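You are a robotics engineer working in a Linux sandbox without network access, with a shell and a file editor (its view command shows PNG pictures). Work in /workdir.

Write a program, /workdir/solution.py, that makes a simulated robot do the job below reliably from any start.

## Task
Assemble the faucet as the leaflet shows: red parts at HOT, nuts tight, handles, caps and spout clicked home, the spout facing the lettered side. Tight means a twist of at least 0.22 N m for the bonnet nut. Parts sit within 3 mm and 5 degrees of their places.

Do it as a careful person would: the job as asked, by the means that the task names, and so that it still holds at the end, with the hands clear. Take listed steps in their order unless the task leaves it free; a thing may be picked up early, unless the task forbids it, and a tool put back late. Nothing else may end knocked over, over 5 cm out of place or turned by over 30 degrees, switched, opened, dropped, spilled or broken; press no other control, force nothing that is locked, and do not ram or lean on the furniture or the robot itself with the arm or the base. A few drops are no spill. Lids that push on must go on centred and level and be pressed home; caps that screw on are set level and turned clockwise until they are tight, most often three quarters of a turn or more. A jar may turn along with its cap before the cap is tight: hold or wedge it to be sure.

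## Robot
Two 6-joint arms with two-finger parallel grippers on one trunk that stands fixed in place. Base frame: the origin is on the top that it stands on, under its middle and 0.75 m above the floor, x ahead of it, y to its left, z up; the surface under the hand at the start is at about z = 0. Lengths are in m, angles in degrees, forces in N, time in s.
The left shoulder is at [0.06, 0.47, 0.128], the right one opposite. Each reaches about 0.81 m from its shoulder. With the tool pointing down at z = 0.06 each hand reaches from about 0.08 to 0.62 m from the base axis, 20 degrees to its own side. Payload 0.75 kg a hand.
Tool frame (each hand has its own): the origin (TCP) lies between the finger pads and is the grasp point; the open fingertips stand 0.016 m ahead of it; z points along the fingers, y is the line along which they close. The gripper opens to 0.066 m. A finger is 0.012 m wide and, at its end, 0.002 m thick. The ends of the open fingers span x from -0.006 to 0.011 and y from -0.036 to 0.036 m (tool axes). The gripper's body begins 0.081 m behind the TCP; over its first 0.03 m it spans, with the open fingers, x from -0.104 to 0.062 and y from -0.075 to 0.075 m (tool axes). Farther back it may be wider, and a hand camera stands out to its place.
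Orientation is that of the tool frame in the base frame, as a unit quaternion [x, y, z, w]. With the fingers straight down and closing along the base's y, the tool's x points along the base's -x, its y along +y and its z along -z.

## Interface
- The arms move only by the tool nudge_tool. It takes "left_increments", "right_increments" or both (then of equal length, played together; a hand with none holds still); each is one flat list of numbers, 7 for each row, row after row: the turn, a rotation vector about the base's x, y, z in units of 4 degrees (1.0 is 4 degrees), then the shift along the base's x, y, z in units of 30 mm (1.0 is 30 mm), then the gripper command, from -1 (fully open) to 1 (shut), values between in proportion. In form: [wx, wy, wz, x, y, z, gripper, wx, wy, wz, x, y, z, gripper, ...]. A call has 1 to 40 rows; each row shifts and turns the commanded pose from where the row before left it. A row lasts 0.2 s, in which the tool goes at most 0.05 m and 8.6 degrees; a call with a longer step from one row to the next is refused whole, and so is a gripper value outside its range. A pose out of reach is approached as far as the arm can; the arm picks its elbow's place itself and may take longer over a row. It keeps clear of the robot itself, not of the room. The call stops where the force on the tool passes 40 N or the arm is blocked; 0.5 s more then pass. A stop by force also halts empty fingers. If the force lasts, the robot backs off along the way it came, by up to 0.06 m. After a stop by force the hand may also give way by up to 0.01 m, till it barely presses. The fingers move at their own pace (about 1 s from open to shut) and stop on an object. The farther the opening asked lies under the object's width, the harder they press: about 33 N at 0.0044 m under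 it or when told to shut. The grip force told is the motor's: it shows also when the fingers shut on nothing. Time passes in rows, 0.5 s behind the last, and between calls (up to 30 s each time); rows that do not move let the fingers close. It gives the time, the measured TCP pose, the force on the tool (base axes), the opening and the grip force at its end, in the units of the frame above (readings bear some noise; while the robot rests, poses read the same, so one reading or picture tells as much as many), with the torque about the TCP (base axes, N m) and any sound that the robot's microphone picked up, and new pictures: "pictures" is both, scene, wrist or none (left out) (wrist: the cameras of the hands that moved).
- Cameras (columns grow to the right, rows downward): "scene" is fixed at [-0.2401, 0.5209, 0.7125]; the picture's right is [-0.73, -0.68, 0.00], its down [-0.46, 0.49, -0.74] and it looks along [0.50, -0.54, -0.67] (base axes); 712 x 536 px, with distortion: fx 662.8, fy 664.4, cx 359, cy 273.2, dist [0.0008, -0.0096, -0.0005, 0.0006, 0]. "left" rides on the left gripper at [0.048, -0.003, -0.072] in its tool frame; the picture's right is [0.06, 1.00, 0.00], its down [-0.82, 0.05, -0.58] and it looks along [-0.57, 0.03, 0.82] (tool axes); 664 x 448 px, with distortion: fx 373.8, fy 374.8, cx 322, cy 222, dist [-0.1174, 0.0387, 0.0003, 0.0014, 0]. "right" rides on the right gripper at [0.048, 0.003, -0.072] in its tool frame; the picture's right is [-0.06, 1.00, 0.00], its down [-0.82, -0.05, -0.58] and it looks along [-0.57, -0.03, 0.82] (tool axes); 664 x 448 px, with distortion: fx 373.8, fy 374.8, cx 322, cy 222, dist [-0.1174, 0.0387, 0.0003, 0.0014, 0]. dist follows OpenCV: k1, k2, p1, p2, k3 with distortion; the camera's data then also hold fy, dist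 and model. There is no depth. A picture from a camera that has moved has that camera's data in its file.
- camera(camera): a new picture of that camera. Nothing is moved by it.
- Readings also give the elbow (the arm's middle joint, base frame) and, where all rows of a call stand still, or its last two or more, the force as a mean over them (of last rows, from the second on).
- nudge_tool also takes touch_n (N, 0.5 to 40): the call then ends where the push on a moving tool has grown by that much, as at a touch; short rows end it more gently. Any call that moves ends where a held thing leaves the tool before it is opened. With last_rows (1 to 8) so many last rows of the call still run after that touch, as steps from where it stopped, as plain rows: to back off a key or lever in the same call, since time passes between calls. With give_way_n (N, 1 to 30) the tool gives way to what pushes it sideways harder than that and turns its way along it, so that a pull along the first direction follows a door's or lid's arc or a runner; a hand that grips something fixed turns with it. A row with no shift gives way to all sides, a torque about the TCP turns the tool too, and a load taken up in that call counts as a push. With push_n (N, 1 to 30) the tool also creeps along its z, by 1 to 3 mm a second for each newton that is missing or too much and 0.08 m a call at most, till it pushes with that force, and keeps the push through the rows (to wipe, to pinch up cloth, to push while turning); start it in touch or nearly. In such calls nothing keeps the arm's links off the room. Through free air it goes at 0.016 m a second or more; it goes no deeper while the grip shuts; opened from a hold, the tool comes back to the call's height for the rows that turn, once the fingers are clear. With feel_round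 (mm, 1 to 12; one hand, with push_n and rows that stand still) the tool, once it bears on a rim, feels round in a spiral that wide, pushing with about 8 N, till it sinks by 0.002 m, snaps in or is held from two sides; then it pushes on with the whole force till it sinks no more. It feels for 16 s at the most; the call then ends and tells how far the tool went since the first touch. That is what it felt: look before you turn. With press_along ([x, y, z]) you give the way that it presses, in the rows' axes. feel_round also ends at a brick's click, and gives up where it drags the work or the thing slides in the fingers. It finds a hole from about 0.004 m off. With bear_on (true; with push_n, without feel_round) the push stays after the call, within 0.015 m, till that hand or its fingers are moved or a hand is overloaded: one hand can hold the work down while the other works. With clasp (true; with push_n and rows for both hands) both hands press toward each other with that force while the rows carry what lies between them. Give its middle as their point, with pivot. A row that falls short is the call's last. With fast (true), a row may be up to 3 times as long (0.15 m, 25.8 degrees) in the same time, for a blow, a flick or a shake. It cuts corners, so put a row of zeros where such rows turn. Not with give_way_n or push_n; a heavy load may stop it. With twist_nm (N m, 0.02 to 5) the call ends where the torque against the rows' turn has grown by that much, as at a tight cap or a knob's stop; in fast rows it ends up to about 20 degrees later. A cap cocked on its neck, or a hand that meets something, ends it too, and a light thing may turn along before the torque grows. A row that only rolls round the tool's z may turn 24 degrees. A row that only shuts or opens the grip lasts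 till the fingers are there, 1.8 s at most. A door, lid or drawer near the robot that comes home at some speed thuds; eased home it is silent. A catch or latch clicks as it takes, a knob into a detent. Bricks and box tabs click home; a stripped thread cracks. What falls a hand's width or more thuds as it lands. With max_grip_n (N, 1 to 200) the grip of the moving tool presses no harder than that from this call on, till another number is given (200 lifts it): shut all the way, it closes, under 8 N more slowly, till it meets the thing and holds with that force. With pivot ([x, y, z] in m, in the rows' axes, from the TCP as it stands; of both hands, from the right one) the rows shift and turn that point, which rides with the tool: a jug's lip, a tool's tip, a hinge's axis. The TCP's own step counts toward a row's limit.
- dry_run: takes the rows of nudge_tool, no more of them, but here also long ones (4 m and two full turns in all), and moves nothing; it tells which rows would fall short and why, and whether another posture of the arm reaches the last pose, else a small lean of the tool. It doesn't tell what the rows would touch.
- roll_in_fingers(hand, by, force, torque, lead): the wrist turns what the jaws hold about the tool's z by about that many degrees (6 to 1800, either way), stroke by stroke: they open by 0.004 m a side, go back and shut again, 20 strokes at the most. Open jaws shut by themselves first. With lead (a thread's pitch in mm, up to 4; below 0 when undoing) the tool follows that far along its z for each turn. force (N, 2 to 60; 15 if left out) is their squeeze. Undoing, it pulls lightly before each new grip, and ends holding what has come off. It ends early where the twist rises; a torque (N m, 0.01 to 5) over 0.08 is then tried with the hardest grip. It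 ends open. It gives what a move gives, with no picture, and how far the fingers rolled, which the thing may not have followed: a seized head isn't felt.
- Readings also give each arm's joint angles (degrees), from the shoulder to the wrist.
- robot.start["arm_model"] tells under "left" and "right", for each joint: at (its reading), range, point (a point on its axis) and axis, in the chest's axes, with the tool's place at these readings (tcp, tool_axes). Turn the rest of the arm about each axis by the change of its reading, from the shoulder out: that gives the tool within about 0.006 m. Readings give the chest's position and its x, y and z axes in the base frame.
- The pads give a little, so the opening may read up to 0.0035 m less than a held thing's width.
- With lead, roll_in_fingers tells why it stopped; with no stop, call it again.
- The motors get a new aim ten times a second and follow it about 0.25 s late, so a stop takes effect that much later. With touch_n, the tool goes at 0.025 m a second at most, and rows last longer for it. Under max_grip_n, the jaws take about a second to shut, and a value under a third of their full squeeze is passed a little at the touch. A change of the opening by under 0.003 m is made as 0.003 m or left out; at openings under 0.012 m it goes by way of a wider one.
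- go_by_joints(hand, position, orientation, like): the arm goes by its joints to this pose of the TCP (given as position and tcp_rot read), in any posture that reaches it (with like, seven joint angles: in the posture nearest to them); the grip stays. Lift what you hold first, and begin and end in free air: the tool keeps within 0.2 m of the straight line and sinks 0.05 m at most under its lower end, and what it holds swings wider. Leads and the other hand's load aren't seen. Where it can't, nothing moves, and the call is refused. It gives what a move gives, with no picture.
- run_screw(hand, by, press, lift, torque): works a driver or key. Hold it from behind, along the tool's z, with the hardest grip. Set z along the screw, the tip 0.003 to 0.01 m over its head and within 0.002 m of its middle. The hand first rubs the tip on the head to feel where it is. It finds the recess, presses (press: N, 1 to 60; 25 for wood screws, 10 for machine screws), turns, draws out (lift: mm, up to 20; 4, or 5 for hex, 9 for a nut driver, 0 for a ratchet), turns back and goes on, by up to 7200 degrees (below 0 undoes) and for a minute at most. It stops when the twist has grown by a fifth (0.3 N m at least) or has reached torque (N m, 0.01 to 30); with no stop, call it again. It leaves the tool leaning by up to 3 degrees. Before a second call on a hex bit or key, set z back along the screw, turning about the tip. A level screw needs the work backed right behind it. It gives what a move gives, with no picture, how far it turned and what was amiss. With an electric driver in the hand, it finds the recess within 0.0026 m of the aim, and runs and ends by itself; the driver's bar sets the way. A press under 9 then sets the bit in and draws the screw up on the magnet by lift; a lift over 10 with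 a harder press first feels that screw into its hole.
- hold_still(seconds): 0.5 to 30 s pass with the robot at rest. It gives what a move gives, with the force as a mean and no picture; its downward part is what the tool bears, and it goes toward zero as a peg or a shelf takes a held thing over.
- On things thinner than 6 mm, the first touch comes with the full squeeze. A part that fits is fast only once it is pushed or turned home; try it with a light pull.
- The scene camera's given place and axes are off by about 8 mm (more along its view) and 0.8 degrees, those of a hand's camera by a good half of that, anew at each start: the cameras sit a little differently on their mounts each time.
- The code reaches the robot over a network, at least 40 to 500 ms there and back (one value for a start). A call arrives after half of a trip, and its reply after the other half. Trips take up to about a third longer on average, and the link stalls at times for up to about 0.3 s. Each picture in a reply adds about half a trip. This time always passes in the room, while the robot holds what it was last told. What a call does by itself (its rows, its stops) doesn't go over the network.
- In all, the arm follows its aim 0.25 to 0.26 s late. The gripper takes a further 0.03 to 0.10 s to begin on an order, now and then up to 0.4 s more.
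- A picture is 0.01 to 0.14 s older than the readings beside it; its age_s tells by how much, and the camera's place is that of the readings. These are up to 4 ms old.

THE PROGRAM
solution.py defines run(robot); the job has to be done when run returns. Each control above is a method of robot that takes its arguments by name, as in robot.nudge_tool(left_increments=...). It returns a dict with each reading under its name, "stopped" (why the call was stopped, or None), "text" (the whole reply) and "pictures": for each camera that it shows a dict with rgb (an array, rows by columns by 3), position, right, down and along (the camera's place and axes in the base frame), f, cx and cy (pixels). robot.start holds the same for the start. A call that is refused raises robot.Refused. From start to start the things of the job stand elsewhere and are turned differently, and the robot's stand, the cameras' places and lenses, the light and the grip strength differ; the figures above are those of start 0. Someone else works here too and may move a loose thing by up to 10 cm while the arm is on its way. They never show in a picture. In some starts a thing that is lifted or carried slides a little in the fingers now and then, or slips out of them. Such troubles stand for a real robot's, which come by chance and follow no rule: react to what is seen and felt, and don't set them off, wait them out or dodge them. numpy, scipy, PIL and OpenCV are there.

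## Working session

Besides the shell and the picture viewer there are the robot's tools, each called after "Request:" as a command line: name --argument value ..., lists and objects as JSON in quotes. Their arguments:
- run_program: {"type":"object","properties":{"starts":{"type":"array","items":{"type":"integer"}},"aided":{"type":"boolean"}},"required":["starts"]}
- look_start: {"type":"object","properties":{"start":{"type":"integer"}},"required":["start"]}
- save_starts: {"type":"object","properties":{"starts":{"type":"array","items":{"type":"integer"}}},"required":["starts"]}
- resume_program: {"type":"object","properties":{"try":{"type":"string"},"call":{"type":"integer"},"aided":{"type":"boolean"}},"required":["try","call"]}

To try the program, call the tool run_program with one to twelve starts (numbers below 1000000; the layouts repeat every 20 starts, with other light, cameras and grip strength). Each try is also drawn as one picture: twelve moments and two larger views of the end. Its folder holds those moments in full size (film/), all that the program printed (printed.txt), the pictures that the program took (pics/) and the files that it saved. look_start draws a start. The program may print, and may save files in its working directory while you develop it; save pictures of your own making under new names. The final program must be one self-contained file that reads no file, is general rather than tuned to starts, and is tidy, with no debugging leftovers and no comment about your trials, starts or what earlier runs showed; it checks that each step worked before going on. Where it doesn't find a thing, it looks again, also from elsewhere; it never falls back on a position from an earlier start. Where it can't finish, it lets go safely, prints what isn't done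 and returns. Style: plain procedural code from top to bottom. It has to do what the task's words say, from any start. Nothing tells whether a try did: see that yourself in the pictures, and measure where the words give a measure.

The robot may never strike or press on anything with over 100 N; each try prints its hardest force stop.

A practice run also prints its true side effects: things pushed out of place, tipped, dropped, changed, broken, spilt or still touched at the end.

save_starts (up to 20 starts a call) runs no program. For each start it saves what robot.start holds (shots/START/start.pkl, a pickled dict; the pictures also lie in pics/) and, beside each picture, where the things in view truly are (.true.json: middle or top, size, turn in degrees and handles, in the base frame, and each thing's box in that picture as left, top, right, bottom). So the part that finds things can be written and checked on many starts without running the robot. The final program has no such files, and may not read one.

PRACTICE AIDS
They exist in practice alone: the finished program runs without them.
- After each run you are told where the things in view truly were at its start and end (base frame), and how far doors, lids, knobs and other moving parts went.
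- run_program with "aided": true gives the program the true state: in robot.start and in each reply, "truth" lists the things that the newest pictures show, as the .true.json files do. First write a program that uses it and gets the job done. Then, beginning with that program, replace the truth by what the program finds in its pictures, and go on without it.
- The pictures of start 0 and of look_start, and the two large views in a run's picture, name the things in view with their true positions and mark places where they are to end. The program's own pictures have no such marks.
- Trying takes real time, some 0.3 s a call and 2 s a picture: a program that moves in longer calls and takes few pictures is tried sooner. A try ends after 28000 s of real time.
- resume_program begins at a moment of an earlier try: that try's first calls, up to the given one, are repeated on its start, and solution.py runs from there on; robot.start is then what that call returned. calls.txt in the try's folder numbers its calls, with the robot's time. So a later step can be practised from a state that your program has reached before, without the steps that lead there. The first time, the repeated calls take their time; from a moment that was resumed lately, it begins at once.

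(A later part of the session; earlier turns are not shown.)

```bash
cd /workdir && cat src/90_main.py; cat devrun.py
```

```text
# ---------------------------------------------------------------- the job

STEPS = [("valve", "red", "hot"), ("valve", "blue", "cold"), ("nut", None, "hot"), ("nut", None, "cold"),
         ("sleeve", None, "middle"), ("bell", None, "hot"), ("bell", None, "cold"), ("handle", None, "hot"),
         ("handle", None, "cold"), ("cap", "red", "hot"), ("cap", "blue", "cold"), ("spout", None, "middle")]
NEAR = ((-0.11, 0.28, 0), (0.03, 0.28, 0), (0.16, 0.26, 0), (0.03, 0.13, -90), (0.03, 0.27, -90), (0.02, 0.41, -90))
WIDE = ((-0.12, 0.05, 0), (0.1, 0.05, 0), (-0.12, 0.12, -90), (0.14, 0.12, -90), (0.17, 0.3, -60), (0.1, 0.46, 0), (0.1, 0.44, 60))


def survey(targets):
    """Pictures of the table from above; each target is x, y and yaw in the body's frame, mirrored for the right hand."""
    views = []
    for hand in HANDS:
        park(other_hand(hand))
        S.arm[hand].opening = OPEN
        views += [look_at(hand, apply(S.body, [x, y * SIDE[hand], 0]), yaw * SIDE[hand], 0.36) for x, y, yaw in targets]
    return [view for view in views if view is not None]


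def first_look():
    """Calibrate, and find the boards, the leaflet and the parts."""
    calibrate()
    S.scenery = [solid(S.body @ pose([0, 0, 0.11]), [0.5, 0.6, 0.11]), solid(S.body @ pose([0.4, 0, 0.14]), [0.18, 0.4, 0.14])]
    views = survey(NEAR)
    for view in views:
        calibrate_body(place_camera(view))
    refine_calibration()
    views = [place_camera(view) for view in views]
    if not find_scenery(views) and not find_scenery(views + survey(WIDE)):
        raise Trouble("the boards and the leaflet are not to be seen")
    find_parts(views)
    say(calib_str()); say("missing", missing())  #dev
    search_far()


def look_round(point):
    """Pictures of a place from three sides."""
    hand = "left" if point[1] > 0 else "right"
    park(other_hand(hand))
    S.arm[hand].opening = OPEN
    bearing = heading(point - S.arm[hand].points[1])
    return [view for view in (look_at(hand, point, bearing + turn, 0.3) for turn in (-55, 0, 55)) if view is not None]


def examine(point, near, radius):
    """Look at a place for missing parts that lie within this radius of any of the near points."""
    views = look_round(point)
    places = [place for place in odd_places(views) if np.linalg.norm(near - place[1], axis=1).min() < radius]
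    fits = fits_at(places, (True, False)) + spout_fits(views)
    for part in fits:
        part.strayed = True
    say("examine", (point * 1e3).round(), [(name_of(f), round(f.score, 2), round(f.share, 2), (middle(f) * 1e3).round(), round(angle(f.pose[:3, 2], UP)), pose_truth(f)) for f in fits[:3]])  #dev
    for view in views: shot("examine", view, [outline(view, f.kind, f.colour, f.pose) for f in fits[:1]])  #dev
    adopt(fits, 0.5)


def examine_boss(kind, colour, boss):
    """Look whether a falling part has caught on its boss."""
    home = seat_pose(kind, boss)
    views = look_round(home[:3, 3] + 0.02 * UP)
    if views and any(see_body(view) for view in views):
        rolls = [spin(UP, yaw) for yaw in range(0, 360, 10)] if kind == "spout" else attitudes(kind, True)
        poses = [seat_pose(kind, boss) @ pose(height * MM * UP, R) for height in range(0, int(WAY_IN[kind][0]) + 5, 4) for R in rolls]
        ranked = scan(views, lambda eye: part_edges(kind, colour, eye), poses, square_grid(0.009, 0.003), 2)
        part = best_fit(kind, colour, leading(ranked, 5), views, (8, 6, 4, 3, 3, 2))
        say("on boss", name_of(part), round(part.share, 2), dpose(home, part.pose), pose_truth(part))  #dev
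        for view in views: shot("boss", view, [outline(view, kind, colour, part.pose)])  #dev
        S.parts += [part] * bool(part.share > SURE[kind])


def search_near(kind, colour, boss):
    """Look for lost parts where the table has changed, round the place where one was last seen, and on the boss."""
    changes, done, last = changed_places(), [], S.last_seen * [1, 1, 0]
    say("changes", (np.array(changes) * 1e3).round().tolist())  #dev
    for point in changes:
        if len(done) < 5 and missing() and all(np.linalg.norm(point - other) > 0.07 for other in done):
            examine(point, np.array(changes), 0.045)
            done.append(point)
    if missing():
        examine(last, last[None], 0.13)
    if (kind, colour) in missing() and np.linalg.norm((seat_pose(kind, boss)[:3, 3] - last)[:2]) < 0.07:
        examine_boss(kind, colour, boss)
    S.last_seen = None


def search_far():
    """Look over the whole table for the missing parts, and closely at whatever may be one."""
    for targets in (NEAR, WIDE):
        if missing():
            views = survey(targets)
            for guess in sorted(fits_at(odd_places(views), (True, False)) + spout_fits(views), key=likelihood)[:-6:-1]:
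                if guess.score > 0.35 and (guess.kind, guess.colour) in missing():
                    examine(middle(guess), middle(guess)[None], 0.035)
    say("after search missing", missing())  #dev


def locate(kind, colour, boss):
    """The loose parts of this kind; what has gone astray is looked for first."""
    if S.last_seen is not None:
        search_near(kind, colour, boss)
    for _ in range(3):
        if not loose(kind, colour):
            search_far()
        if loose(kind, colour):
            return loose(kind, colour)
        S.phantoms = []
    raise Hopeless("no %s is to be seen" % kind)


def loose(kind, colour):
    return [part for part in S.parts if (part.kind, part.colour, part.boss) == (kind, colour, None)]


def next_move(parts, boss):
    """The best move for one of these parts; if all are hemmed in, one that takes a neighbour out of the way.

    Where that is no help either, the part is raked into the open and then has to be looked for again."""
    neighbours = [other for other in S.parts if other.boss is None and other.kind != "spout"
                  and 0 < min(np.linalg.norm(middle(other) - middle(part)) for part in parts) < 0.085]
    neighbours.sort(key=lambda other: min(np.linalg.norm(middle(other) - middle(part)) for part in parts))
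    for group, goal in [(parts, boss)] + [([other], None) for other in neighbours]:
        moves = [move for move in (plan(part, goal) for part in group) if move is not None]
        if moves:
            return min(moves, key=lambda move: move.cost)
    attempt(rake, parts[0])
    for part in parts:
        forget(part, doubted=True)
    raise Trouble("no hand can take the %s as it lies" % name_of(parts[0]))


def fetch(kind, colour, boss):
    """Get a part into a hand that can mount it, putting it down and taking it anew as often as that needs.

    Gives the hand and the place to seat it in; a spout may be seated askew, to be turned afterwards."""
    leeway = 1.0
    for tries in range(12):
        move = next_move(locate(kind, colour, boss), boss)
        part = move.part
        say("PLAN", name_of(part), boss, move.hand, round(move.cost, 1), "tilt", round(angle((part.pose @ move.grasp)[:3, 2], -UP)), "at", (part.pose[:3, 3] * 1e3).round(), "to", None if move.stop is None else (move.stop[:3, 3] * 1e3).round())  #dev
        if not approach(part, move, leeway):
            leeway = min(leeway + 0.7, 3.0)
            continue
        leeway = 1.0
        take(part, move)
        if move.stop is None:
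            return move.hand, shifted(seat_pose(kind, boss), 0.005 * (kind == "nut") * UP)
        if kind == "spout" and move.stop[2, 2] > 0.9:
            return move.hand, move.stop
        put_down(move.hand, move.stop)
        S.spoilt += S.attempt * (tries > 2)
    raise Trouble("the %s cannot be brought to hand" % kind)


def note_table():
    """Keep a picture of the table, so that what moves later can be told."""
    S.before = scene_view()


def mount(kind, colour, boss):
    """Do one step of the leaflet, or what is left of it, and check it.

    A spout cannot be turned once it has clicked, so one that is held askew or at a slant is seated lightly first."""
    part = next((part for part in S.parts if (part.kind, part.boss) == (kind, boss)), None)
    if part is None:
        hand, place = fetch(kind, colour, boss)
        part = S.arm[hand].held
        square = angle(place[:3, 0], seat_pose(kind, boss)[:3, 0]) < 1 and angle(S.arm[hand].grip[:3, 2], -UP) < 28
        seat(hand, place, CLICKS.get(kind, 6) if square or kind != "spout" else 6)
        part.boss = boss
    if kind == "nut":
        tighten(part)
    height, lean, turn = measure(part)
    if kind in ("handle", "cap") and not part.clicked and height < 0.007 and abs(turn) < 4:
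        press(part)
        height, lean, turn = measure(part)
    for _ in range(6 * (kind == "spout")):
        if height < 0.012 and not part.clicked:
            swivel(part)
            height, lean, turn = measure(part)
    if kind == "spout" and part.clicked and abs(turn) > 5:
        raise Hopeless("the spout has clicked home %.0f degrees askew" % abs(turn))
    say("RESULT", name_of(part), boss, part.clicked, round(height * 1e3, 1), round(lean, 1), round(turn, 1))  #dev
    if not part.clicked and (height > 0.0025 or lean > 4.5 or kind in CLICKS):
        for _ in range(2 * (kind == "nut")):
            roll(part, max(height / MM, 3), -1)
        part.boss = None
        raise Trouble("the %s does not sit right" % name_of(part))
    part.done = True


def put_away(hand):
    """Leave the held part where it can be taken anew: the spout in its boss, any other on the table."""
    part = S.arm[hand].held
    if part.kind == "spout":
        seat(hand, best_turn(hand, [seat_pose("spout", "middle") @ pose([0, 0, 0], spin(UP, yaw)) for yaw in range(0, 360, 15)]), 6)
    else:
        places = [pose(point) for point in spots(part, 6) + roomy_spots(part, 6)]
        set_down(hand, best_turn(hand, places + lying(part), True), 0.03)
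        forget(part)


def lay_flat(hand):
    """Lay the held part on the table as flat as the arm can hold it."""
    arm = S.arm[hand]
    part, centre = arm.held, part_balls(arm.held.kind)[:, :3].mean(0)
    leans = [facing(0, pitch) @ spin([1, 0, 0], roll) @ arm.grip[:3, :3] for pitch in range(-50, 51, 10) for roll in range(-40, 41, 20)]
    for place in sorted(laid(part, leans), key=lambda T: apply(T, centre)[2]):
        if grasp_costs(hand, part, place, place @ inverse(arm.grip)) < 12:
            S.attempt = [(hand, place @ inverse(arm.grip))]
            set_down(hand, place, 0.03)
            forget(part)
            return


def release(hand):
    """Lower the held part where it is until it touches, and let go."""
    part = S.arm[hand].held
    while not glide(hand, shifted(tool_pose(hand), -0.03 * UP), 0.004, contact=True, touch_n=4)["stopped"]:
        if tool_pose(hand)[2, 3] < 0.03:
            break
    let_go(hand)
    forget(part)


def attempt(action, *arguments):
    """Try an action; gives the trouble that it ran into, if any, be it a refusal or a fit with nothing to go on."""
    try:
        action(*arguments)
    except (Trouble, S.robot.Refused, ValueError, IndexError, cv2.error) as trouble:
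        say("TROUBLE", trouble, where())  #dev
        S.spoilt, S.attempt = S.spoilt + S.attempt, []
        return trouble
    return None


def get_clear(hand):
    """Bring the hand into free air if it is close to anything."""
    if clearance(hand, S.arm[hand].q, obstacles(hand)) < 0.01:
        relax(hand)
        draw_back(hand)


def recover():
    """After trouble: bring the hands into free air, and set down what they still hold."""
    for hand, arm in S.arm.items():
        attempt(get_clear, hand)
        for way in (put_away, put_away, lay_flat, lay_flat, release):
            if arm.held is not None:
                arm.held.pose = tool_pose(hand) @ arm.grip
                attempt(way, hand)
                attempt(get_clear, hand)
        arm.opening = OPEN if arm.held is None else 0.0


def insist(action, *arguments):
    """Try an action until it works, recovering in between; gives the last trouble if it never does."""
    S.spoilt = []
    for _ in range(11):
        trouble = attempt(action, *arguments)
        if trouble is not None:
            recover()
        if trouble is None or isinstance(trouble, Hopeless) or any(arm.held for arm in S.arm.values()):
            break
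    return trouble


def clear_away():
    """Leave both hands well away from the work."""
    for hand in HANDS:
        S.arm[hand].opening = OPEN if S.arm[hand].held is None else 0.0
        park(hand)


def undone():
    """The steps of the leaflet that are still to be done."""
    done = [(part.kind, part.colour, part.boss) for part in S.parts if part.done]
    return [step for step in STEPS if step not in done]


def run(robot):
    begin(robot)
    trouble = insist(first_look)
    checkpoint("found")  #dev
    work(trouble)  #dev
def work(trouble=None):  #dev
    for _ in range(2 * len(STEPS)):
        if undone() and trouble is None:
            trouble = insist(note_table) or insist(mount, *undone()[0])
            checkpoint("step%d" % (len(STEPS) - len(undone())) + "x" * (trouble is not None))  #dev
    if undone():
        print("Stopped, because %s." % (trouble or "parts keep coming loose"))
        print("Not done: %s." % ", ".join("%s (%s)" % (kind, boss) for kind, _, boss in undone()))
    insist(clear_away)
    say("END", len(undone()))  #dev
"""dev harness: logging wrapper + checkpoints"""
import sys,os,pickle,time,copy,traceback
sys.path.insert(0,'/workdir')
import numpy as np
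import prog as P
from prog import *
np.set_printoptions(precision=2,suppress=True,linewidth=170)
class Logged:
    def __init__(s,robot):
        s.robot=robot; s.start=robot.start; s.Refused=robot.Refused; s.n=0; s.truth=robot.start.get('truth'); s.tag=''
        os.makedirs('rec',exist_ok=True); s.f=open('log.pkl','wb'); s.txt=open('dev.txt','w'); s.last=robot.start; s.all={}
        s.rec('start',{},robot.start)
    def say(s,*a):
        print(f'[{s.n} t{s.last.get("t",0):.0f}]',*a,file=s.txt,flush=True)
    def rec(s,name,kw,r):
        d={k:v for k,v in r.items() if k!='pictures'}; d.update(call=name,kw=kw,n=s.n,tag=s.tag)
        if 't' in r: s.last=r
        if r.get('truth'): s.truth=r['truth']
        if r.get('pictures'):
            extra={}
            if hasattr(S,'arm'): extra=dict(errors={h:a.error.copy() for h,a in S.arm.items()},body=getattr(S,'body',None))
            base=d if 't' in r else dict({k:v for k,v in s.last.items() if k!='pictures'},**d)
            pickle.dump(dict(base,pictures=r['pictures'],**extra),open(f'rec/{s.n:04d}.pkl','wb'))
        pickle.dump(d,s.f); s.f.flush()
        if name!='start' and (r.get('stopped') or r.get('heard')):
            s.say('   >>',name,str(r.get('stopped'))[:90],r.get('heard'))
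    def __getattr__(s,name):
        f=getattr(s.robot,name)
        def call(**kw):
            r=f(**kw); s.n+=1; s.rec(name,kw,r); return r
        return call
def checkpoint(name):
    r=S.robot; d={k:v for k,v in vars(S).items() if k not in('robot','reply')}
    if 'calibration' in d: d['calibration']=[]
    pickle.dump(dict(state=d,n=r.n,t=r.last['t'],truth=r.truth),open(f'ck_{name}.pkl','wb')); r.say('CHECKPOINT',name,r.n)
def restore(robot,run,name):
    c=pickle.load(open(f'/workdir/runs/{run}/ck_{name}.pkl','rb')); vars(S).update(c['state']); S.robot=Logged(robot); S.robot.n=c['n']
    S.robot.truth=S.robot.truth or c['truth']
    S.robot.say('restored',run,name,c['t'],robot.start.get('t'))
    take_readings(robot.start)
    return S.robot
def things(name,r=None):
    return [t for t in (r or S.robot.truth) if t['name']==name]
def calib_str():
    return ' | '.join(f"{h[0]} {np.degrees(a.error[:6]).round(1)} {(a.error[6:9]*1e3).round(1)} {np.degrees(a.error[9:]).round(1)}" for h,a in S.arm.items())+f" body {(S.body[:2,3]*1e3).round(1)} {heading(S.body[:3,0]):.2f}"
def err(hand,T):
    d=difference(T,tool_pose(hand)); return np.r_[d[:3]*1e3,np.degrees(d[3:])].round(2)
def readlog(run):
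    out=[]
    with open(f'/workdir/runs/{run}/log.pkl','rb') as f:
        while True:
            try: out.append(pickle.load(f))
            except EOFError: return out
KIND={'hot valve':('valve','red'),'cold valve':('valve','blue'),'bonnet nut':('nut',None),'bell cover':('bell',None),'spout sleeve':('sleeve',None),'cross handle':('handle',None),'hot index cap':('cap','red'),'cold index cap':('cap','blue'),'gooseneck spout':('spout',None)}
def gauge(truth):
    """transform taking true base coords to calibrated coords, from the body"""
    b=things('faucet body',truth)[0]; return S.body@inverse(pose([*b['centre'][:2],0],spin(UP,b['yaw']+90)))
def truth_parts(truth,G=np.eye(4)):
    out=[]
    for t in truth:
        if t['name'] in KIND and 'size' in t:
            k,c=KIND[t['name']]; c0=np.array(t['centre'])
            if k=='spout':
                R=spin(UP,t['yaw']-90); T=pose(c0-R@[0.0465,0,0.095],R)
            else:
                R=spin(UP,t['yaw'])@spin([0,1,0],t['tilt']); T=pose(c0-R[:,2]*t['size'][2]/2,R)
            p=new_part(k,G@T,c); p.truth=t; p.centre=apply(G,c0); out.append(p)
    return out
def truth_leaflet(truth):
    L=things('faucet leaflet',truth)
    if not L: return [solid(S.body@pose([0.38,0,0.1]),[0.2,0.33,0.17])]
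    L=L[0]; F=pose([*L['centre'][:2],0],spin(UP,L['yaw']+90))@pose([-0.0965,0,0],spin([0,1,0],17))
    return [solid(F@pose([0.05,0,0.14]),[0.05,0.21,0.14])]
def ft(hand):
    r=S.reply; return f"F{np.round(r[hand+'_contact_force'],1)} M{np.round(r[hand+'_ft_torque'],2)} w{r[hand+'_grip_width']*1e3:.1f} g{r[hand+'_grip_force']}"
def dpose(A,B):
    d=difference(A,B); return np.r_[d[:3]*1e3,np.degrees(d[3:])].round(2)
def find(kind,colour=None,k=0): return [p for p in S.parts if p.kind==kind and p.colour==colour][k]
def snap(name,v,pts=(),gamma=.8): cv2.imwrite(name+'.png',show(v,pts,gamma=gamma))
def show(v,pts=(),gamma=1):
    im=(255*cv2.cvtColor(v.lab,cv2.COLOR_Lab2BGR).clip(0,1)**gamma).astype(np.uint8)
    for k,Q in enumerate(pts):
        for u,w in Q:
            if abs(u)<3000 and abs(w)<3000: cv2.circle(im,(int(round(u)),int(round(w))),1,((0,255,0),(255,0,255),(255,255,0))[k%3],-1)
    return im[::-1,::-1].copy()
def outline(v,kind,colour,T): return project(v,apply(T,part_edges(kind,colour,apply(inverse(T),v.camera[:3,3]))[:,:3]))
def held_outline(v,hand):
    a=S.arm[hand]; return outline(v,a.held.kind,a.held.colour,v.tool@a.grip)
def body_outline(v): return project(v,apply(S.body,body_edges(apply(inverse(S.body),v.camera[:3,3]))[:,:3]))
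def say(*a): S.robot.say(*a)
def shot(name,v,pts=()):
    os.makedirs('shots',exist_ok=True); cv2.imwrite(f'shots/{S.robot.n:04d}_{len(os.listdir("shots")):03d}_{name}.jpg',show(v,pts,gamma=.8))
def true_of(part,near):
    T=S.robot.truth
    if not T or not things('faucet body',T): return None
    c=[q for q in truth_parts(T,gauge(T)) if (q.kind,q.colour)==(part.kind,part.colour)]
    return min(c,key=lambda q:np.linalg.norm(q.centre-near)) if c else None
def centre_of(kind,T): return apply(T,[0.0465,0,0.095]) if kind=='spout' else apply(T,STACKS[kind][-1][2]/2*MM*UP)
def held_truth(hand,G):
    p=S.arm[hand].held; T=tool_pose(hand)@G; c=centre_of(p.kind,T); q=true_of(p,c)
    return '' if q is None else f"TRUTH d{((q.centre-c)*1e3).round(1)} tilt {q.truth['tilt']} vs {angle(T[:3,2],UP):.0f}"
def seat_truth(p):
    c=centre_of(p.kind,seat_pose(p.kind,p.boss)); q=true_of(p,c)
    return '' if q is None else f"TRUTH d{((q.centre-c)*1e3).round(1)} tilt {q.truth['tilt']} yaw {q.truth['yaw']-things('faucet body')[0]['yaw']}"
def pose_truth(p):
    c=centre_of(p.kind,p.pose); q=true_of(p,c)
    return '' if q is None else f"TRUTH d{((q.centre-c)*1e3).round(1)} tilt {q.truth['tilt']}"
def where():
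    tb=sys.exc_info()[2]; loc=[]
    for fr,_ in traceback.walk_tb(tb): loc.append((fr.f_code.co_name,{k:v for k,v in fr.f_locals.items() if isinstance(v,(str,float,int,np.ndarray)) or k in('part','move')}))
    d={k:v for k,v in vars(S).items() if k not in('robot','reply')}; d['calibration']=[]
    pickle.dump(dict(state=d,n=S.robot.n,t=S.robot.last['t'],truth=S.robot.truth,frames=loc),open(f'ck_tr{S.robot.n}.pkl','wb'))
    return ' < '.join(f.name for f in traceback.extract_tb(sys.exc_info()[2])[::-1][:6])
for _n in 'where pose_truth say shot err ft dpose outline held_outline body_outline checkpoint calib_str held_truth seat_truth'.split(): setattr(P,_n,globals()[_n])
def guarded(f,*a):
    try: f(*a)
    except Exception: say(traceback.format_exc())
```

```bash
cd /workdir && cat src/45_parts.py src/50_paths.py; sed -n 1,40p src/40_body.py
```

```text
# ---------------------------------------------------------------- the parts

# A part's frame has its origin in the middle of its foot and z along its axis. Sizes are in mm.
TINT = {"red": (0, -0.95, -0.25), "blue": (0.1, 0, 1), "brass": (0, 0, -1), "chrome": ANY}
KNOB = [(4, 10), (3.7, 17), (6.1, 23.6), (5.9, 25.8), (2.9, 27.8)]
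KNOB_HEIGHT = 12.3
SHAPES = {  # turned pieces: material, then (radius, height) from the foot up; a third number marks a crease
    "valve": [("paint", [(8.9, 0), (9.9, 0.9), (9.9, 21.8), (6.7, 21.8), (6.7, 35.8), (5.9, 36.6)]),
              ("brass", [(3.7, 36.6), (3.7, 53.1), (3.1, 53.8)])],
    "nut": [("brass", [(18.7, 0), (18.7, 15.3), (18.2, 16, 1)])],
    "bell": [("chrome", [(24.75, 0), (24.75, 2), (23.75, 3.5), (23.55, 23), (22.45, 26.8), (13.05, 35, 1)])],
    "sleeve": [("chrome", [(21.4, 0), (21.5, 3, 1), (20.2, 4), (20.2, 23, 1), (19.5, 24)])],
    "handle": [("chrome", [(10.6, 0, 1), (10, 6), (10.2, 20.4, 1)]), ("brass", [(4.3, 20.4), (4.55, 25.2), (4, 26)])],
    "cap": [("paint", [(10.3, 0), (10.2, 10.6), (7.9, 12.4), (4, 13.7)])],
    "spout": [("chrome", [(18, 21.5), (18, 27, 1), (14, 31, 1), (8, 31), (8, 131)])]}
HOLES = {"nut": [(7.3, 16), (14.5, 0)], "bell": [(7.6, 35), (22, 0)], "sleeve": [(14.3, 24), (14.5, 0)],
         "handle": [(4.4, 0)], "cap": [(5.6, 0)]}  # radius and height of the dark openings
STACKS = {"valve": [(10, 0, 22), (6.7, 22, 37), (4, 37, 54)], "nut": [(19, 0, 16)], "bell": [(24.5, 0, 35)],
          "sleeve": [(21, 0, 24)], "handle": [(28, 0, 18.5), (5, 18.5, 26)], "cap": [(10.5, 0, 14)], "spout": [(18, 0, 31)]}
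SPOUT = [50.0, 131.0, 119.0, 8.0]
AERATOR = [(10.5, 103.5), (10.5, 119.5)]


def spout_line():
    bend, top, outlet, _ = SPOUT
    a = np.radians(np.arange(0, 181, 15))
    return np.r_[[[0, 0, 0]], np.c_[bend - bend * np.cos(a), 0 * a, top + bend * np.sin(a)], [[2 * bend, 0, outlet]]] * MM


def new_part(kind, T, colour=None):
    return SimpleNamespace(kind=kind, colour=colour, pose=T, boss=None, hand=None, strayed=False, clicked=False, done=False)


def turned(T, material, profile, ends=True):
    """A solid of revolution about the z of pose T, with sample points on its rims and flanks."""
    rz = np.array([vertex[:2] for vertex in profile], float) * MM
    along = unit(np.diff(np.r_[[[0, rz[0, 1]]], rz, [[0, rz[-1, 1]]]], axis=0))
    normals = np.c_[along[:, 1], -along[:, 0]]
    rims, flanks = [np.zeros((0, 11))], [np.zeros((0, 5))]
    for i, (r, z) in enumerate(rz):
        (r1, z1), (r2, z2) = normals[i], normals[i + 1]
        if r1 * z2 - z1 * r2 > 0 and ends:
            a = np.linspace(0, 2 * np.pi, int(10 + 1.7 * r / MM), endpoint=False)
            rims.append(np.c_[np.cos(a), np.sin(a), np.tile([r, z, r1, z1, r2, z2, len(profile[i]) > 2, i, 0], (len(a), 1))])
        if i and z - rz[i - 1, 1] > 1.5 * MM:
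            count = int(np.ceil(np.linalg.norm(rz[i] - rz[i - 1]) / (3.5 * MM)))
            share = (np.arange(count)[:, None] + 0.5) / count
            flanks.append(np.c_[rz[i - 1] + share * (rz[i] - rz[i - 1]), np.tile(normals[i], (count, 1)), i - 1 + share])
    return SimpleNamespace(pose=T, back=inverse(T), material=material, rz=rz,
                           rims=np.concatenate(rims), flanks=np.concatenate(flanks))


def build_shapes():
    """The turned pieces of each kind of part."""
    shapes = {kind: [turned(np.eye(4), *piece) for piece in pieces] for kind, pieces in SHAPES.items()}
    for yaw in range(0, 360, 90):
        T = pose(KNOB_HEIGHT * MM * UP, spin(UP, yaw) @ spin([0, 1, 0], 90))
        shapes["handle"].append(turned(T, "chrome", KNOB))
    shapes["spout"].append(turned(pose([2 * SPOUT[0] * MM, 0, 0]), "chrome", AERATOR))
    line = spout_line()[1:]
    for a, b in zip(line, line[1:]):
        profile = [(SPOUT[3], 0), (SPOUT[3], np.linalg.norm(b - a) / MM)]
        shapes["spout"].append(turned(pose(a, swing(UP, b - a)), "chrome", profile, ends=False))
    return shapes


def piece_edges(piece, eye, colour):
    """Outline and creases of a turned piece as seen from the eye, all in the piece's frame."""
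    c, s, r, z, r1, z1, r2, z2, crease = piece.rims.T[:9]
    out, up = c * eye[0] + s * eye[1] - r, eye[2] - z
    first, second = r1 * out + z1 * up > 0, r2 * out + z2 * up > 0
    rims = np.c_[r * c, r * s, z, -s, c, 0 * c, (r1 + r2) * c, (r1 + r2) * s, z1 + z2, np.outer(first != second, colour)]
    edges = [rims[(first != second) | (first & (crease > 0))]]
    r, z, nr, nz = piece.flanks.T[:4]
    cosine = (r - nz * (eye[2] - z) / nr) / (np.hypot(eye[0], eye[1]) + 1e-9)
    r, z, nr, nz, cosine = (x[np.abs(cosine) < 0.95] for x in (r, z, nr, nz, cosine))
    for side in (1, -1):
        a = np.arctan2(eye[1], eye[0]) + side * np.arccos(cosine)
        c, s = np.cos(a), np.sin(a)
        edges.append(np.c_[r * c, r * s, z, -nz * c, -nz * s, nr, nr * c, nr * s, nz, np.tile(colour, (len(r), 1))])
    return np.concatenate(edges)


def part_edges(kind, colour, eye):
    """The edges of a part that show from the eye, both in the part's frame."""
    edges = []
    for piece in S.shapes[kind]:
        tint = TINT[colour if piece.material == "paint" else piece.material]
        edges.append(carried(piece.pose, piece_edges(piece, apply(piece.back, eye), tint)))
    for radius, height in HOLES.get(kind, []):
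        if unit(eye - height * MM * UP)[2] * (1 if height else -1) > 0.2:
            edges.append(ring_edge(height * MM * UP, radius * MM, int(10 + 1.7 * radius), (0.8, 0, 0)))
    edges = np.concatenate(edges)
    rays = edges[:, None, :3] + unit(eye - edges[:, :3])[:, None] * (np.geomspace(1.5, 45, 14) * MM)[:, None]
    hidden = np.zeros(len(edges), bool)
    for piece in S.shapes[kind][:6]:
        x, y, z = apply(piece.back, rays).T
        hidden |= (np.hypot(x, y) < np.interp(z, piece.rz[:, 1], piece.rz[:, 0], 0, 0) - 0.3 * MM).any(0)
    return edges[~hidden]


def match_part(view, part, reach):
    """The part's edges found in the view, with their points in the part's frame."""
    back = inverse(part.pose)
    edges = part_edges(part.kind, part.colour, apply(back, view.camera[:3, 3]))
    match = match_edges(view, carried(part.pose, edges), reach)
    match.points = apply(back, match.points)
    return match


def fit_part(part, views, reaches, doubt, centre=np.zeros(3)):
    """Move the part onto its edges in the views; doubt is how far this point of it may shift and turn, in base axes."""
    start, stiffness = part.pose @ pose(centre), np.asarray(doubt, float) ** -2
    for reach in reaches:
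        matches = [match_part(view, part, reach) for view in views]
        for _ in range(3):
            pivot, good = part.pose @ pose(centre), 0
            H, g = np.diag(stiffness), stiffness * difference(start, pivot)
            for view, match in zip(views, matches):
                points = apply(part.pose, match.points)
                r, d, w = misfit(view, match, points, max(0.7, reach / 4))
                J = np.c_[d, np.cross(points - pivot[:3, 3], d)]
                H, g, good = H + 0.3 * J.T * w @ J, g + 0.3 * J.T * w @ r, good + (match.weight * (np.abs(r) < 1)).sum()
            part.pose = nudged(pivot, -np.linalg.solve(H, g)) @ pose(-centre)
    tried = sum(match.tried for match in matches)
    part.evidence, part.tried = good - 0.35 * tried, tried
    return good / max(tried, 1)


# ---------------------------------------------------------------- clearance and routes

FINGER_BALLS = np.array([[-2, 1, 13, 3], [7, 1, 13, 3], [-3, 3, 4, 4], [3, 3, 4, 4], [9, 3, 4, 4], [-6, 6, -7, 7],
                         [11, 6, -7, 7], [-10, 11, -22, 10], [14, 11, -22, 10], [-13, 16, -40, 13],
                         [16, 16, -40, 13], [1, 16, -58, 18]]) * MM  # x, y beyond the pad, z, radius
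PALM_BALLS = np.array([[x, y, -82, 19] for x in (-13, 9) for y in (-61, -37, -12, 12, 37, 61)]
                      + [[x, y, z, 21] for x, z in ((-97, -112), (-75, -118)) for y in (-9, 9)]
                      + [[50, 0, -78, 15], [-45, 0, -115, 24], [-12, 0, -112, 28], [0, 0, -150, 40],
                         [0, 0, -195, 38]]) * MM
ELBOW_OUT = 0.075  # how far an elbow may lean out beyond its shoulder, where a wall may be
KEEP_OUT = [(0, 0.78, (1, 0.1, 1)), (0, -0.78, (1, 0.1, 1)), (0.5, 0, (0.1, 1, 1)), (0.39, 0.6, (0.1, 0.14, 0.22)),
            (0.39, -0.6, (0.1, 0.14, 0.22))]  # walls and the far corners of the counter: x and y from the body, half sizes


def solid(T, half, corner=0.0):
    """A box with these half sizes whose upright corners are rounded."""
    return np.r_[T[:3, :3].ravel(), T[:3, 3], half, corner]


def rod(a, b, radius):
    a, b = np.asarray(a, float), np.asarray(b, float)
    return solid(pose((a + b) / 2, swing(UP, b - a)), [radius, radius, np.linalg.norm(b - a) / 2], radius)


def gaps(solids, balls):
    """Distance of each ball from the nearest solid."""
    R, corner = solids[:, :9].reshape(-1, 3, 3), solids[:, 15]
    local = np.abs(balls[:, :3] @ R - solids[:, None, 9:12] @ R) - solids[:, None, 12:15]
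    x, y, z = local[..., 0] + corner[:, None], local[..., 1] + corner[:, None], local[..., 2]
    flat = np.hypot(np.maximum(x, 0), np.maximum(y, 0)) + np.minimum(np.maximum(x, y), 0) - corner[:, None]
    return (np.hypot(np.maximum(flat, 0), np.maximum(z, 0)) + np.minimum(np.maximum(flat, z), 0)).min(0) - balls[:, 3]


def part_solids(part):
    solids = [rod(*apply(part.pose, np.outer([low, high], UP) * MM), radius * MM) for radius, low, high in STACKS[part.kind]]
    if part.kind == "spout":
        line = apply(part.pose, spout_line())
        solids += [rod(a, b, 11 * MM) for a, b in zip(line, line[1:])]
    return solids


def part_balls(kind):
    if kind == "spout":
        line = spout_line()
        return np.array([[*p, 0.015] for a, b in zip(line, line[1:]) for p in np.linspace(a, b, 5)])
    return np.array([[0, 0, (low + high) / 2, np.hypot(radius, (high - low) / 2)] for radius, low, high in STACKS[kind]]) * MM


def arm_solids(hand):
    arm = S.arm[hand]
    T, joints, _ = forward(hand, arm.q + arm.error[:6])
    return [rod(joints[1], joints[2], 0.05), rod(joints[2], joints[4], 0.05),
            solid(T @ pose([-0.025, 0, -0.11]), [0.095, 0.08, 0.13], 0.04)]


def obstacles(hand=None, without=()):
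    """Solids for all that stands on the table, and for the other arm if a hand is named."""
    solids = [solid(S.body @ pose(BLOCK[2] / 2 * UP), BLOCK * [1, 1, 0.5]),
              solid(S.body @ pose(PLATE / 2 * UP), [0.029, 0.132, PLATE / 2], 0.027),
              rod([0, 0, 0], [0, 0, 0.09], 0.05), rod([0, 0, 0], [0, 0, 0.6], 0.03)]
    solids += [rod(*apply(S.body, [mouth * [1, 1, 0], mouth]), 0.0145) for mouth in BOSS.values()]
    solids += [solid(pose(S.body[:3, 3] + [x, y, 0]), half) for x, y, half in KEEP_OUT]
    for name, arm in S.arm.items():
        foot = arm.points[0] * [1, 1, 0]
        solids.append(rod(foot, foot + 0.15 * UP, 0.108))
        if hand not in (None, name):
            solids += arm_solids(name)
    for part in S.parts:
        if part.hand is None and not any(part is other for other in without):
            solids += part_solids(part)
    return np.array(solids + S.scenery)


def hand_balls(opening):
    fingers = FINGER_BALLS + [0, opening / 2, 0, 0]
    return np.r_[fingers, fingers * [1, -1, 1, 1], PALM_BALLS]


def moved_balls(T, balls):
    return np.c_[apply(T, balls[:, :3]), balls[:, 3]]


def clearance(hand, q, solids):
    """The least distance of the arm, and of what it holds, from the solids and the table."""
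    arm = S.arm[hand]
    own = hand_balls(max(arm.width, 0.0))
    if arm.held is not None:
        own = np.r_[own, moved_balls(arm.grip, part_balls(arm.held.kind))]
    T, joints, _ = forward(hand, q + arm.error[:6])
    balls = np.r_[moved_balls(T, own), np.c_[np.linspace(joints[2], joints[4], 7), [0.045] * 7]]
    elbow = ELBOW_OUT + 0.02 - SIDE[hand] * (joints[2, 1] - joints[1, 1])
    return min(gaps(solids, balls).min(), (balls[:, 2] - balls[:, 3]).min() - 0.008, elbow)


def raised(hand, q, height, drift):
    """Joint readings with the tool lifted to this height and shifted by the drift, drawn in as far as the reach requires."""
    T = tool_pose(hand, q)
    if height < T[2, 3] + 0.01:
        return q
    T = shifted(T, [*drift, height - T[2, 3]])
    out = T[:3, 3] - 0.2 * T[:3, 2] - S.arm[hand].points[1]
    excess = np.hypot(*out[:2]) - np.sqrt(max(0.585 ** 2 - out[2] ** 2, 0.01))
    high = posture(hand, shifted(T, -max(excess, 0.0) * unit(out * [1, 1, 0])))
    return q if high is None or np.abs(high - q).max() > np.pi / 2 else high


def ways(hand, goal, drifts):
    """Paths of joint readings to the goal, each higher than the one before."""
    start = S.arm[hand].q
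    far = np.linalg.norm(tool_pose(hand)[:2, 3] - tool_pose(hand, goal)[:2, 3]) > 0.09
    for height in (0.0, 0.1, 0.14, 0.18, 0.22, 0.26, 0.3)[int(far):]:
        first, last = raised(hand, start, height, drifts[0]), raised(hand, goal, height, drifts[1])
        for stops in ([first, last], [first, rest_posture(hand), last])[:1 + (height > 0.25)]:
            legs = [swept(hand, a, b) + [b] for a, b in zip([start] + stops, stops + [goal]) if np.abs(a - b).max() > 1e-6]
            yield sum(legs, [])[:-1] or [goal]


def route(hand, goal):
    """A path to the goal that comes near things only at its ends; None if there is none."""
    solids, ends = obstacles(hand), (S.arm[hand].q, goal)
    rooms = np.array([clearance(hand, q, solids) for q in ends]) - 0.002
    points = np.array([tool_pose(hand, q)[:3, 3] for q in ends])
    for drifts in [np.zeros((2, 2)), *np.random.default_rng(0).uniform(-0.1, 0.1, (10, 2, 2))]:
        passable = []
        for path in ways(hand, goal, drifts):
            room = np.array([clearance(hand, q, solids) for q in path])
            away = np.linalg.norm(np.array([tool_pose(hand, q)[None, :3, 3] for q in path]) - points, axis=2)
            lack = (np.minimum((rooms + 0.4 * away).min(1), 0.03) - room).max()
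            if lack <= 0:
                return path
            if room.min() > min(*rooms, 0.006):
                passable.append((lack + 2e-4 * len(path), path))
        if passable:
            return min(passable, key=lambda way: way[0])[1]
    return None


def travel(hand, T):
    """Bring the tool to T through free air; an empty hand may come the last bit along its fingers."""
    for back in (0.0, 0.04, 0.02) if S.arm[hand].held is None else (0.0,):
        goal = posture(hand, backed(T, back))
        path = None if goal is None else route(hand, goal)
        if path is not None:
            play(hand, path)
            if back:
                glide(hand, T)
            return
    raise Trouble("the %s arm has no free way" % hand)


def rest_pose(hand):
    return pose([0.33, 0.35 * SIDE[hand], 0.3], facing(0))


def rest_posture(hand):
    return posture(hand, rest_pose(hand))


def park(hand):
    if np.linalg.norm(tool_pose(hand)[:3, 3] - rest_pose(hand)[:3, 3]) > 0.04:
        travel(hand, rest_pose(hand))


def view_pose(hand, target, yaw, pitch, distance, off=20.0):
    """Tool pose from which the camera sees the target that far away, off degrees from the fingers' line."""
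    R = facing(yaw, pitch)
    return pose(target - R @ (S.arm[hand].mount[:3, 3] + distance * spin([0, -1, 0], off)[:, 2]), R)


def free_posture(hand, T, solids, room=0.02):
    """Joint readings for T if the arm has that much room there, else None."""
    q = posture(hand, T)
    return q if q is not None and clearance(hand, q, solids) >= room else None


def look_at(hand, target, yaw, distance, pitch=0.0, turns=(0, 25, -25, 50, -50)):
    """A picture of the target from about this direction; None if the arm has no room for one."""
    solids = obstacles(hand)
    for turn in turns:
        for lean in (0, 10, -10, 20, -20, 30, -30, 40):
            T = view_pose(hand, target, yaw + turn, pitch + lean, distance)
            goal = free_posture(hand, T, solids, 0.015)
            if goal is not None and route(hand, goal) is not None:
                travel(hand, T)
                return look(hand)
    return None


def scene_view():
    """A picture from the fixed camera, with both arms out of its way."""
    for hand in HANDS:
        park(hand)
    picture = S.robot.camera(camera="scene")["pictures"]["scene"]
    view = plain_view(picture, camera=pose(picture["position"], np.array([picture["right"], picture["down"], picture["along"]]).T))
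    view.covered = np.pad(np.zeros(np.subtract(view.lab.shape[:2], 8)), 4, constant_values=255)
    return view


# ---------------------------------------------------------------- the faucet body and the calibration

BLOCK = np.array([55.0, 140.0, 41.8]) * MM  # half width, half length, height
PLATE = 56.5 * MM
BOSS = {"hot": np.array([0, 101.7, 75.7]) * MM, "middle": np.array([0, 0, 80.0]) * MM,
        "cold": np.array([0, -101.7, 75.7]) * MM}  # the middle of each mouth, in the body's frame
LABEL = np.array([[-51.0, 71.6], [-31.8, 71.6], [-31.8, 131.8], [-51.0, 131.8]]) * MM
ARM_DOUBT = np.r_[np.radians([1.5, 0.8, 0.8, 4.0, 2.0, 2.0]), [4 * MM] * 3, np.radians([0.45] * 3)]


def turned_to(eye, edge, side):
    """The points of an edge whose outer side is turned to the eye (1) or away from it (-1)."""
    return edge[side * (unit(eye - edge[:, :3]) * edge[:, 6:9]).sum(1) > 0.03]


def landmarks(eye):
    """Edges of the labels, the open bosses and the parts fixed on the others, and the eye, in the body's frame."""
    edges = []
    for side, colour in ((1, (0, -0.8, 0.6)), (-1, (0, 0, 1))):
        corners = np.c_[LABEL * [1, side], [BLOCK[2]] * 4]
        for a, b in zip(corners, np.roll(corners, -1, 0)):
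            count = int(np.linalg.norm(b - a) / (3.5 * MM))
            edges.append(line_edge(a, b, count, unit(a + b - 2 * corners.mean(0)), colour))
    for name, mouth in BOSS.items():
        outer, bore, lip, depth = np.array((13.93, 9.3, 10.43, 1.4) if name == "middle" else (14.35, 10.39, 11.35, 1.2)) * MM
        stack = sorted((part for part in S.parts if part.boss == name and part.kind != "sleeve"), key=lambda part: SEAT[part.kind])
        if not stack:
            edges += [turned_to(eye, ring_edge(mouth, outer, 32, (0, 0, -1)), -1),
                      turned_to(eye, ring_edge(mouth - depth * UP, bore, 32, (0.7, 0, 0.7)), -1),
                      turned_to(eye, ring_edge(mouth, lip, 32, (0.7, 0, 0.7)), 1)]
        covers = [SEAT[part.kind] + STACKS[part.kind][-1][2] for part in stack if part.kind in ("nut", "bell")]
        for part in [part for part in stack if part.kind in ("valve", "handle", "cap", "spout")][-1:]:
            if part.done and part.kind != "spout":
                T = inverse(S.body) @ seat_pose(part.kind, name)
                own = carried(T, part_edges(part.kind, part.colour, apply(inverse(T), eye)))
                edges.append(own[(own[:, 2] > max([76.5, *covers]) * MM) & (np.linalg.norm(own[:, :2] - mouth[:2], axis=1) < 0.011)])
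    return np.concatenate(edges)


def body_edges(eye):
```

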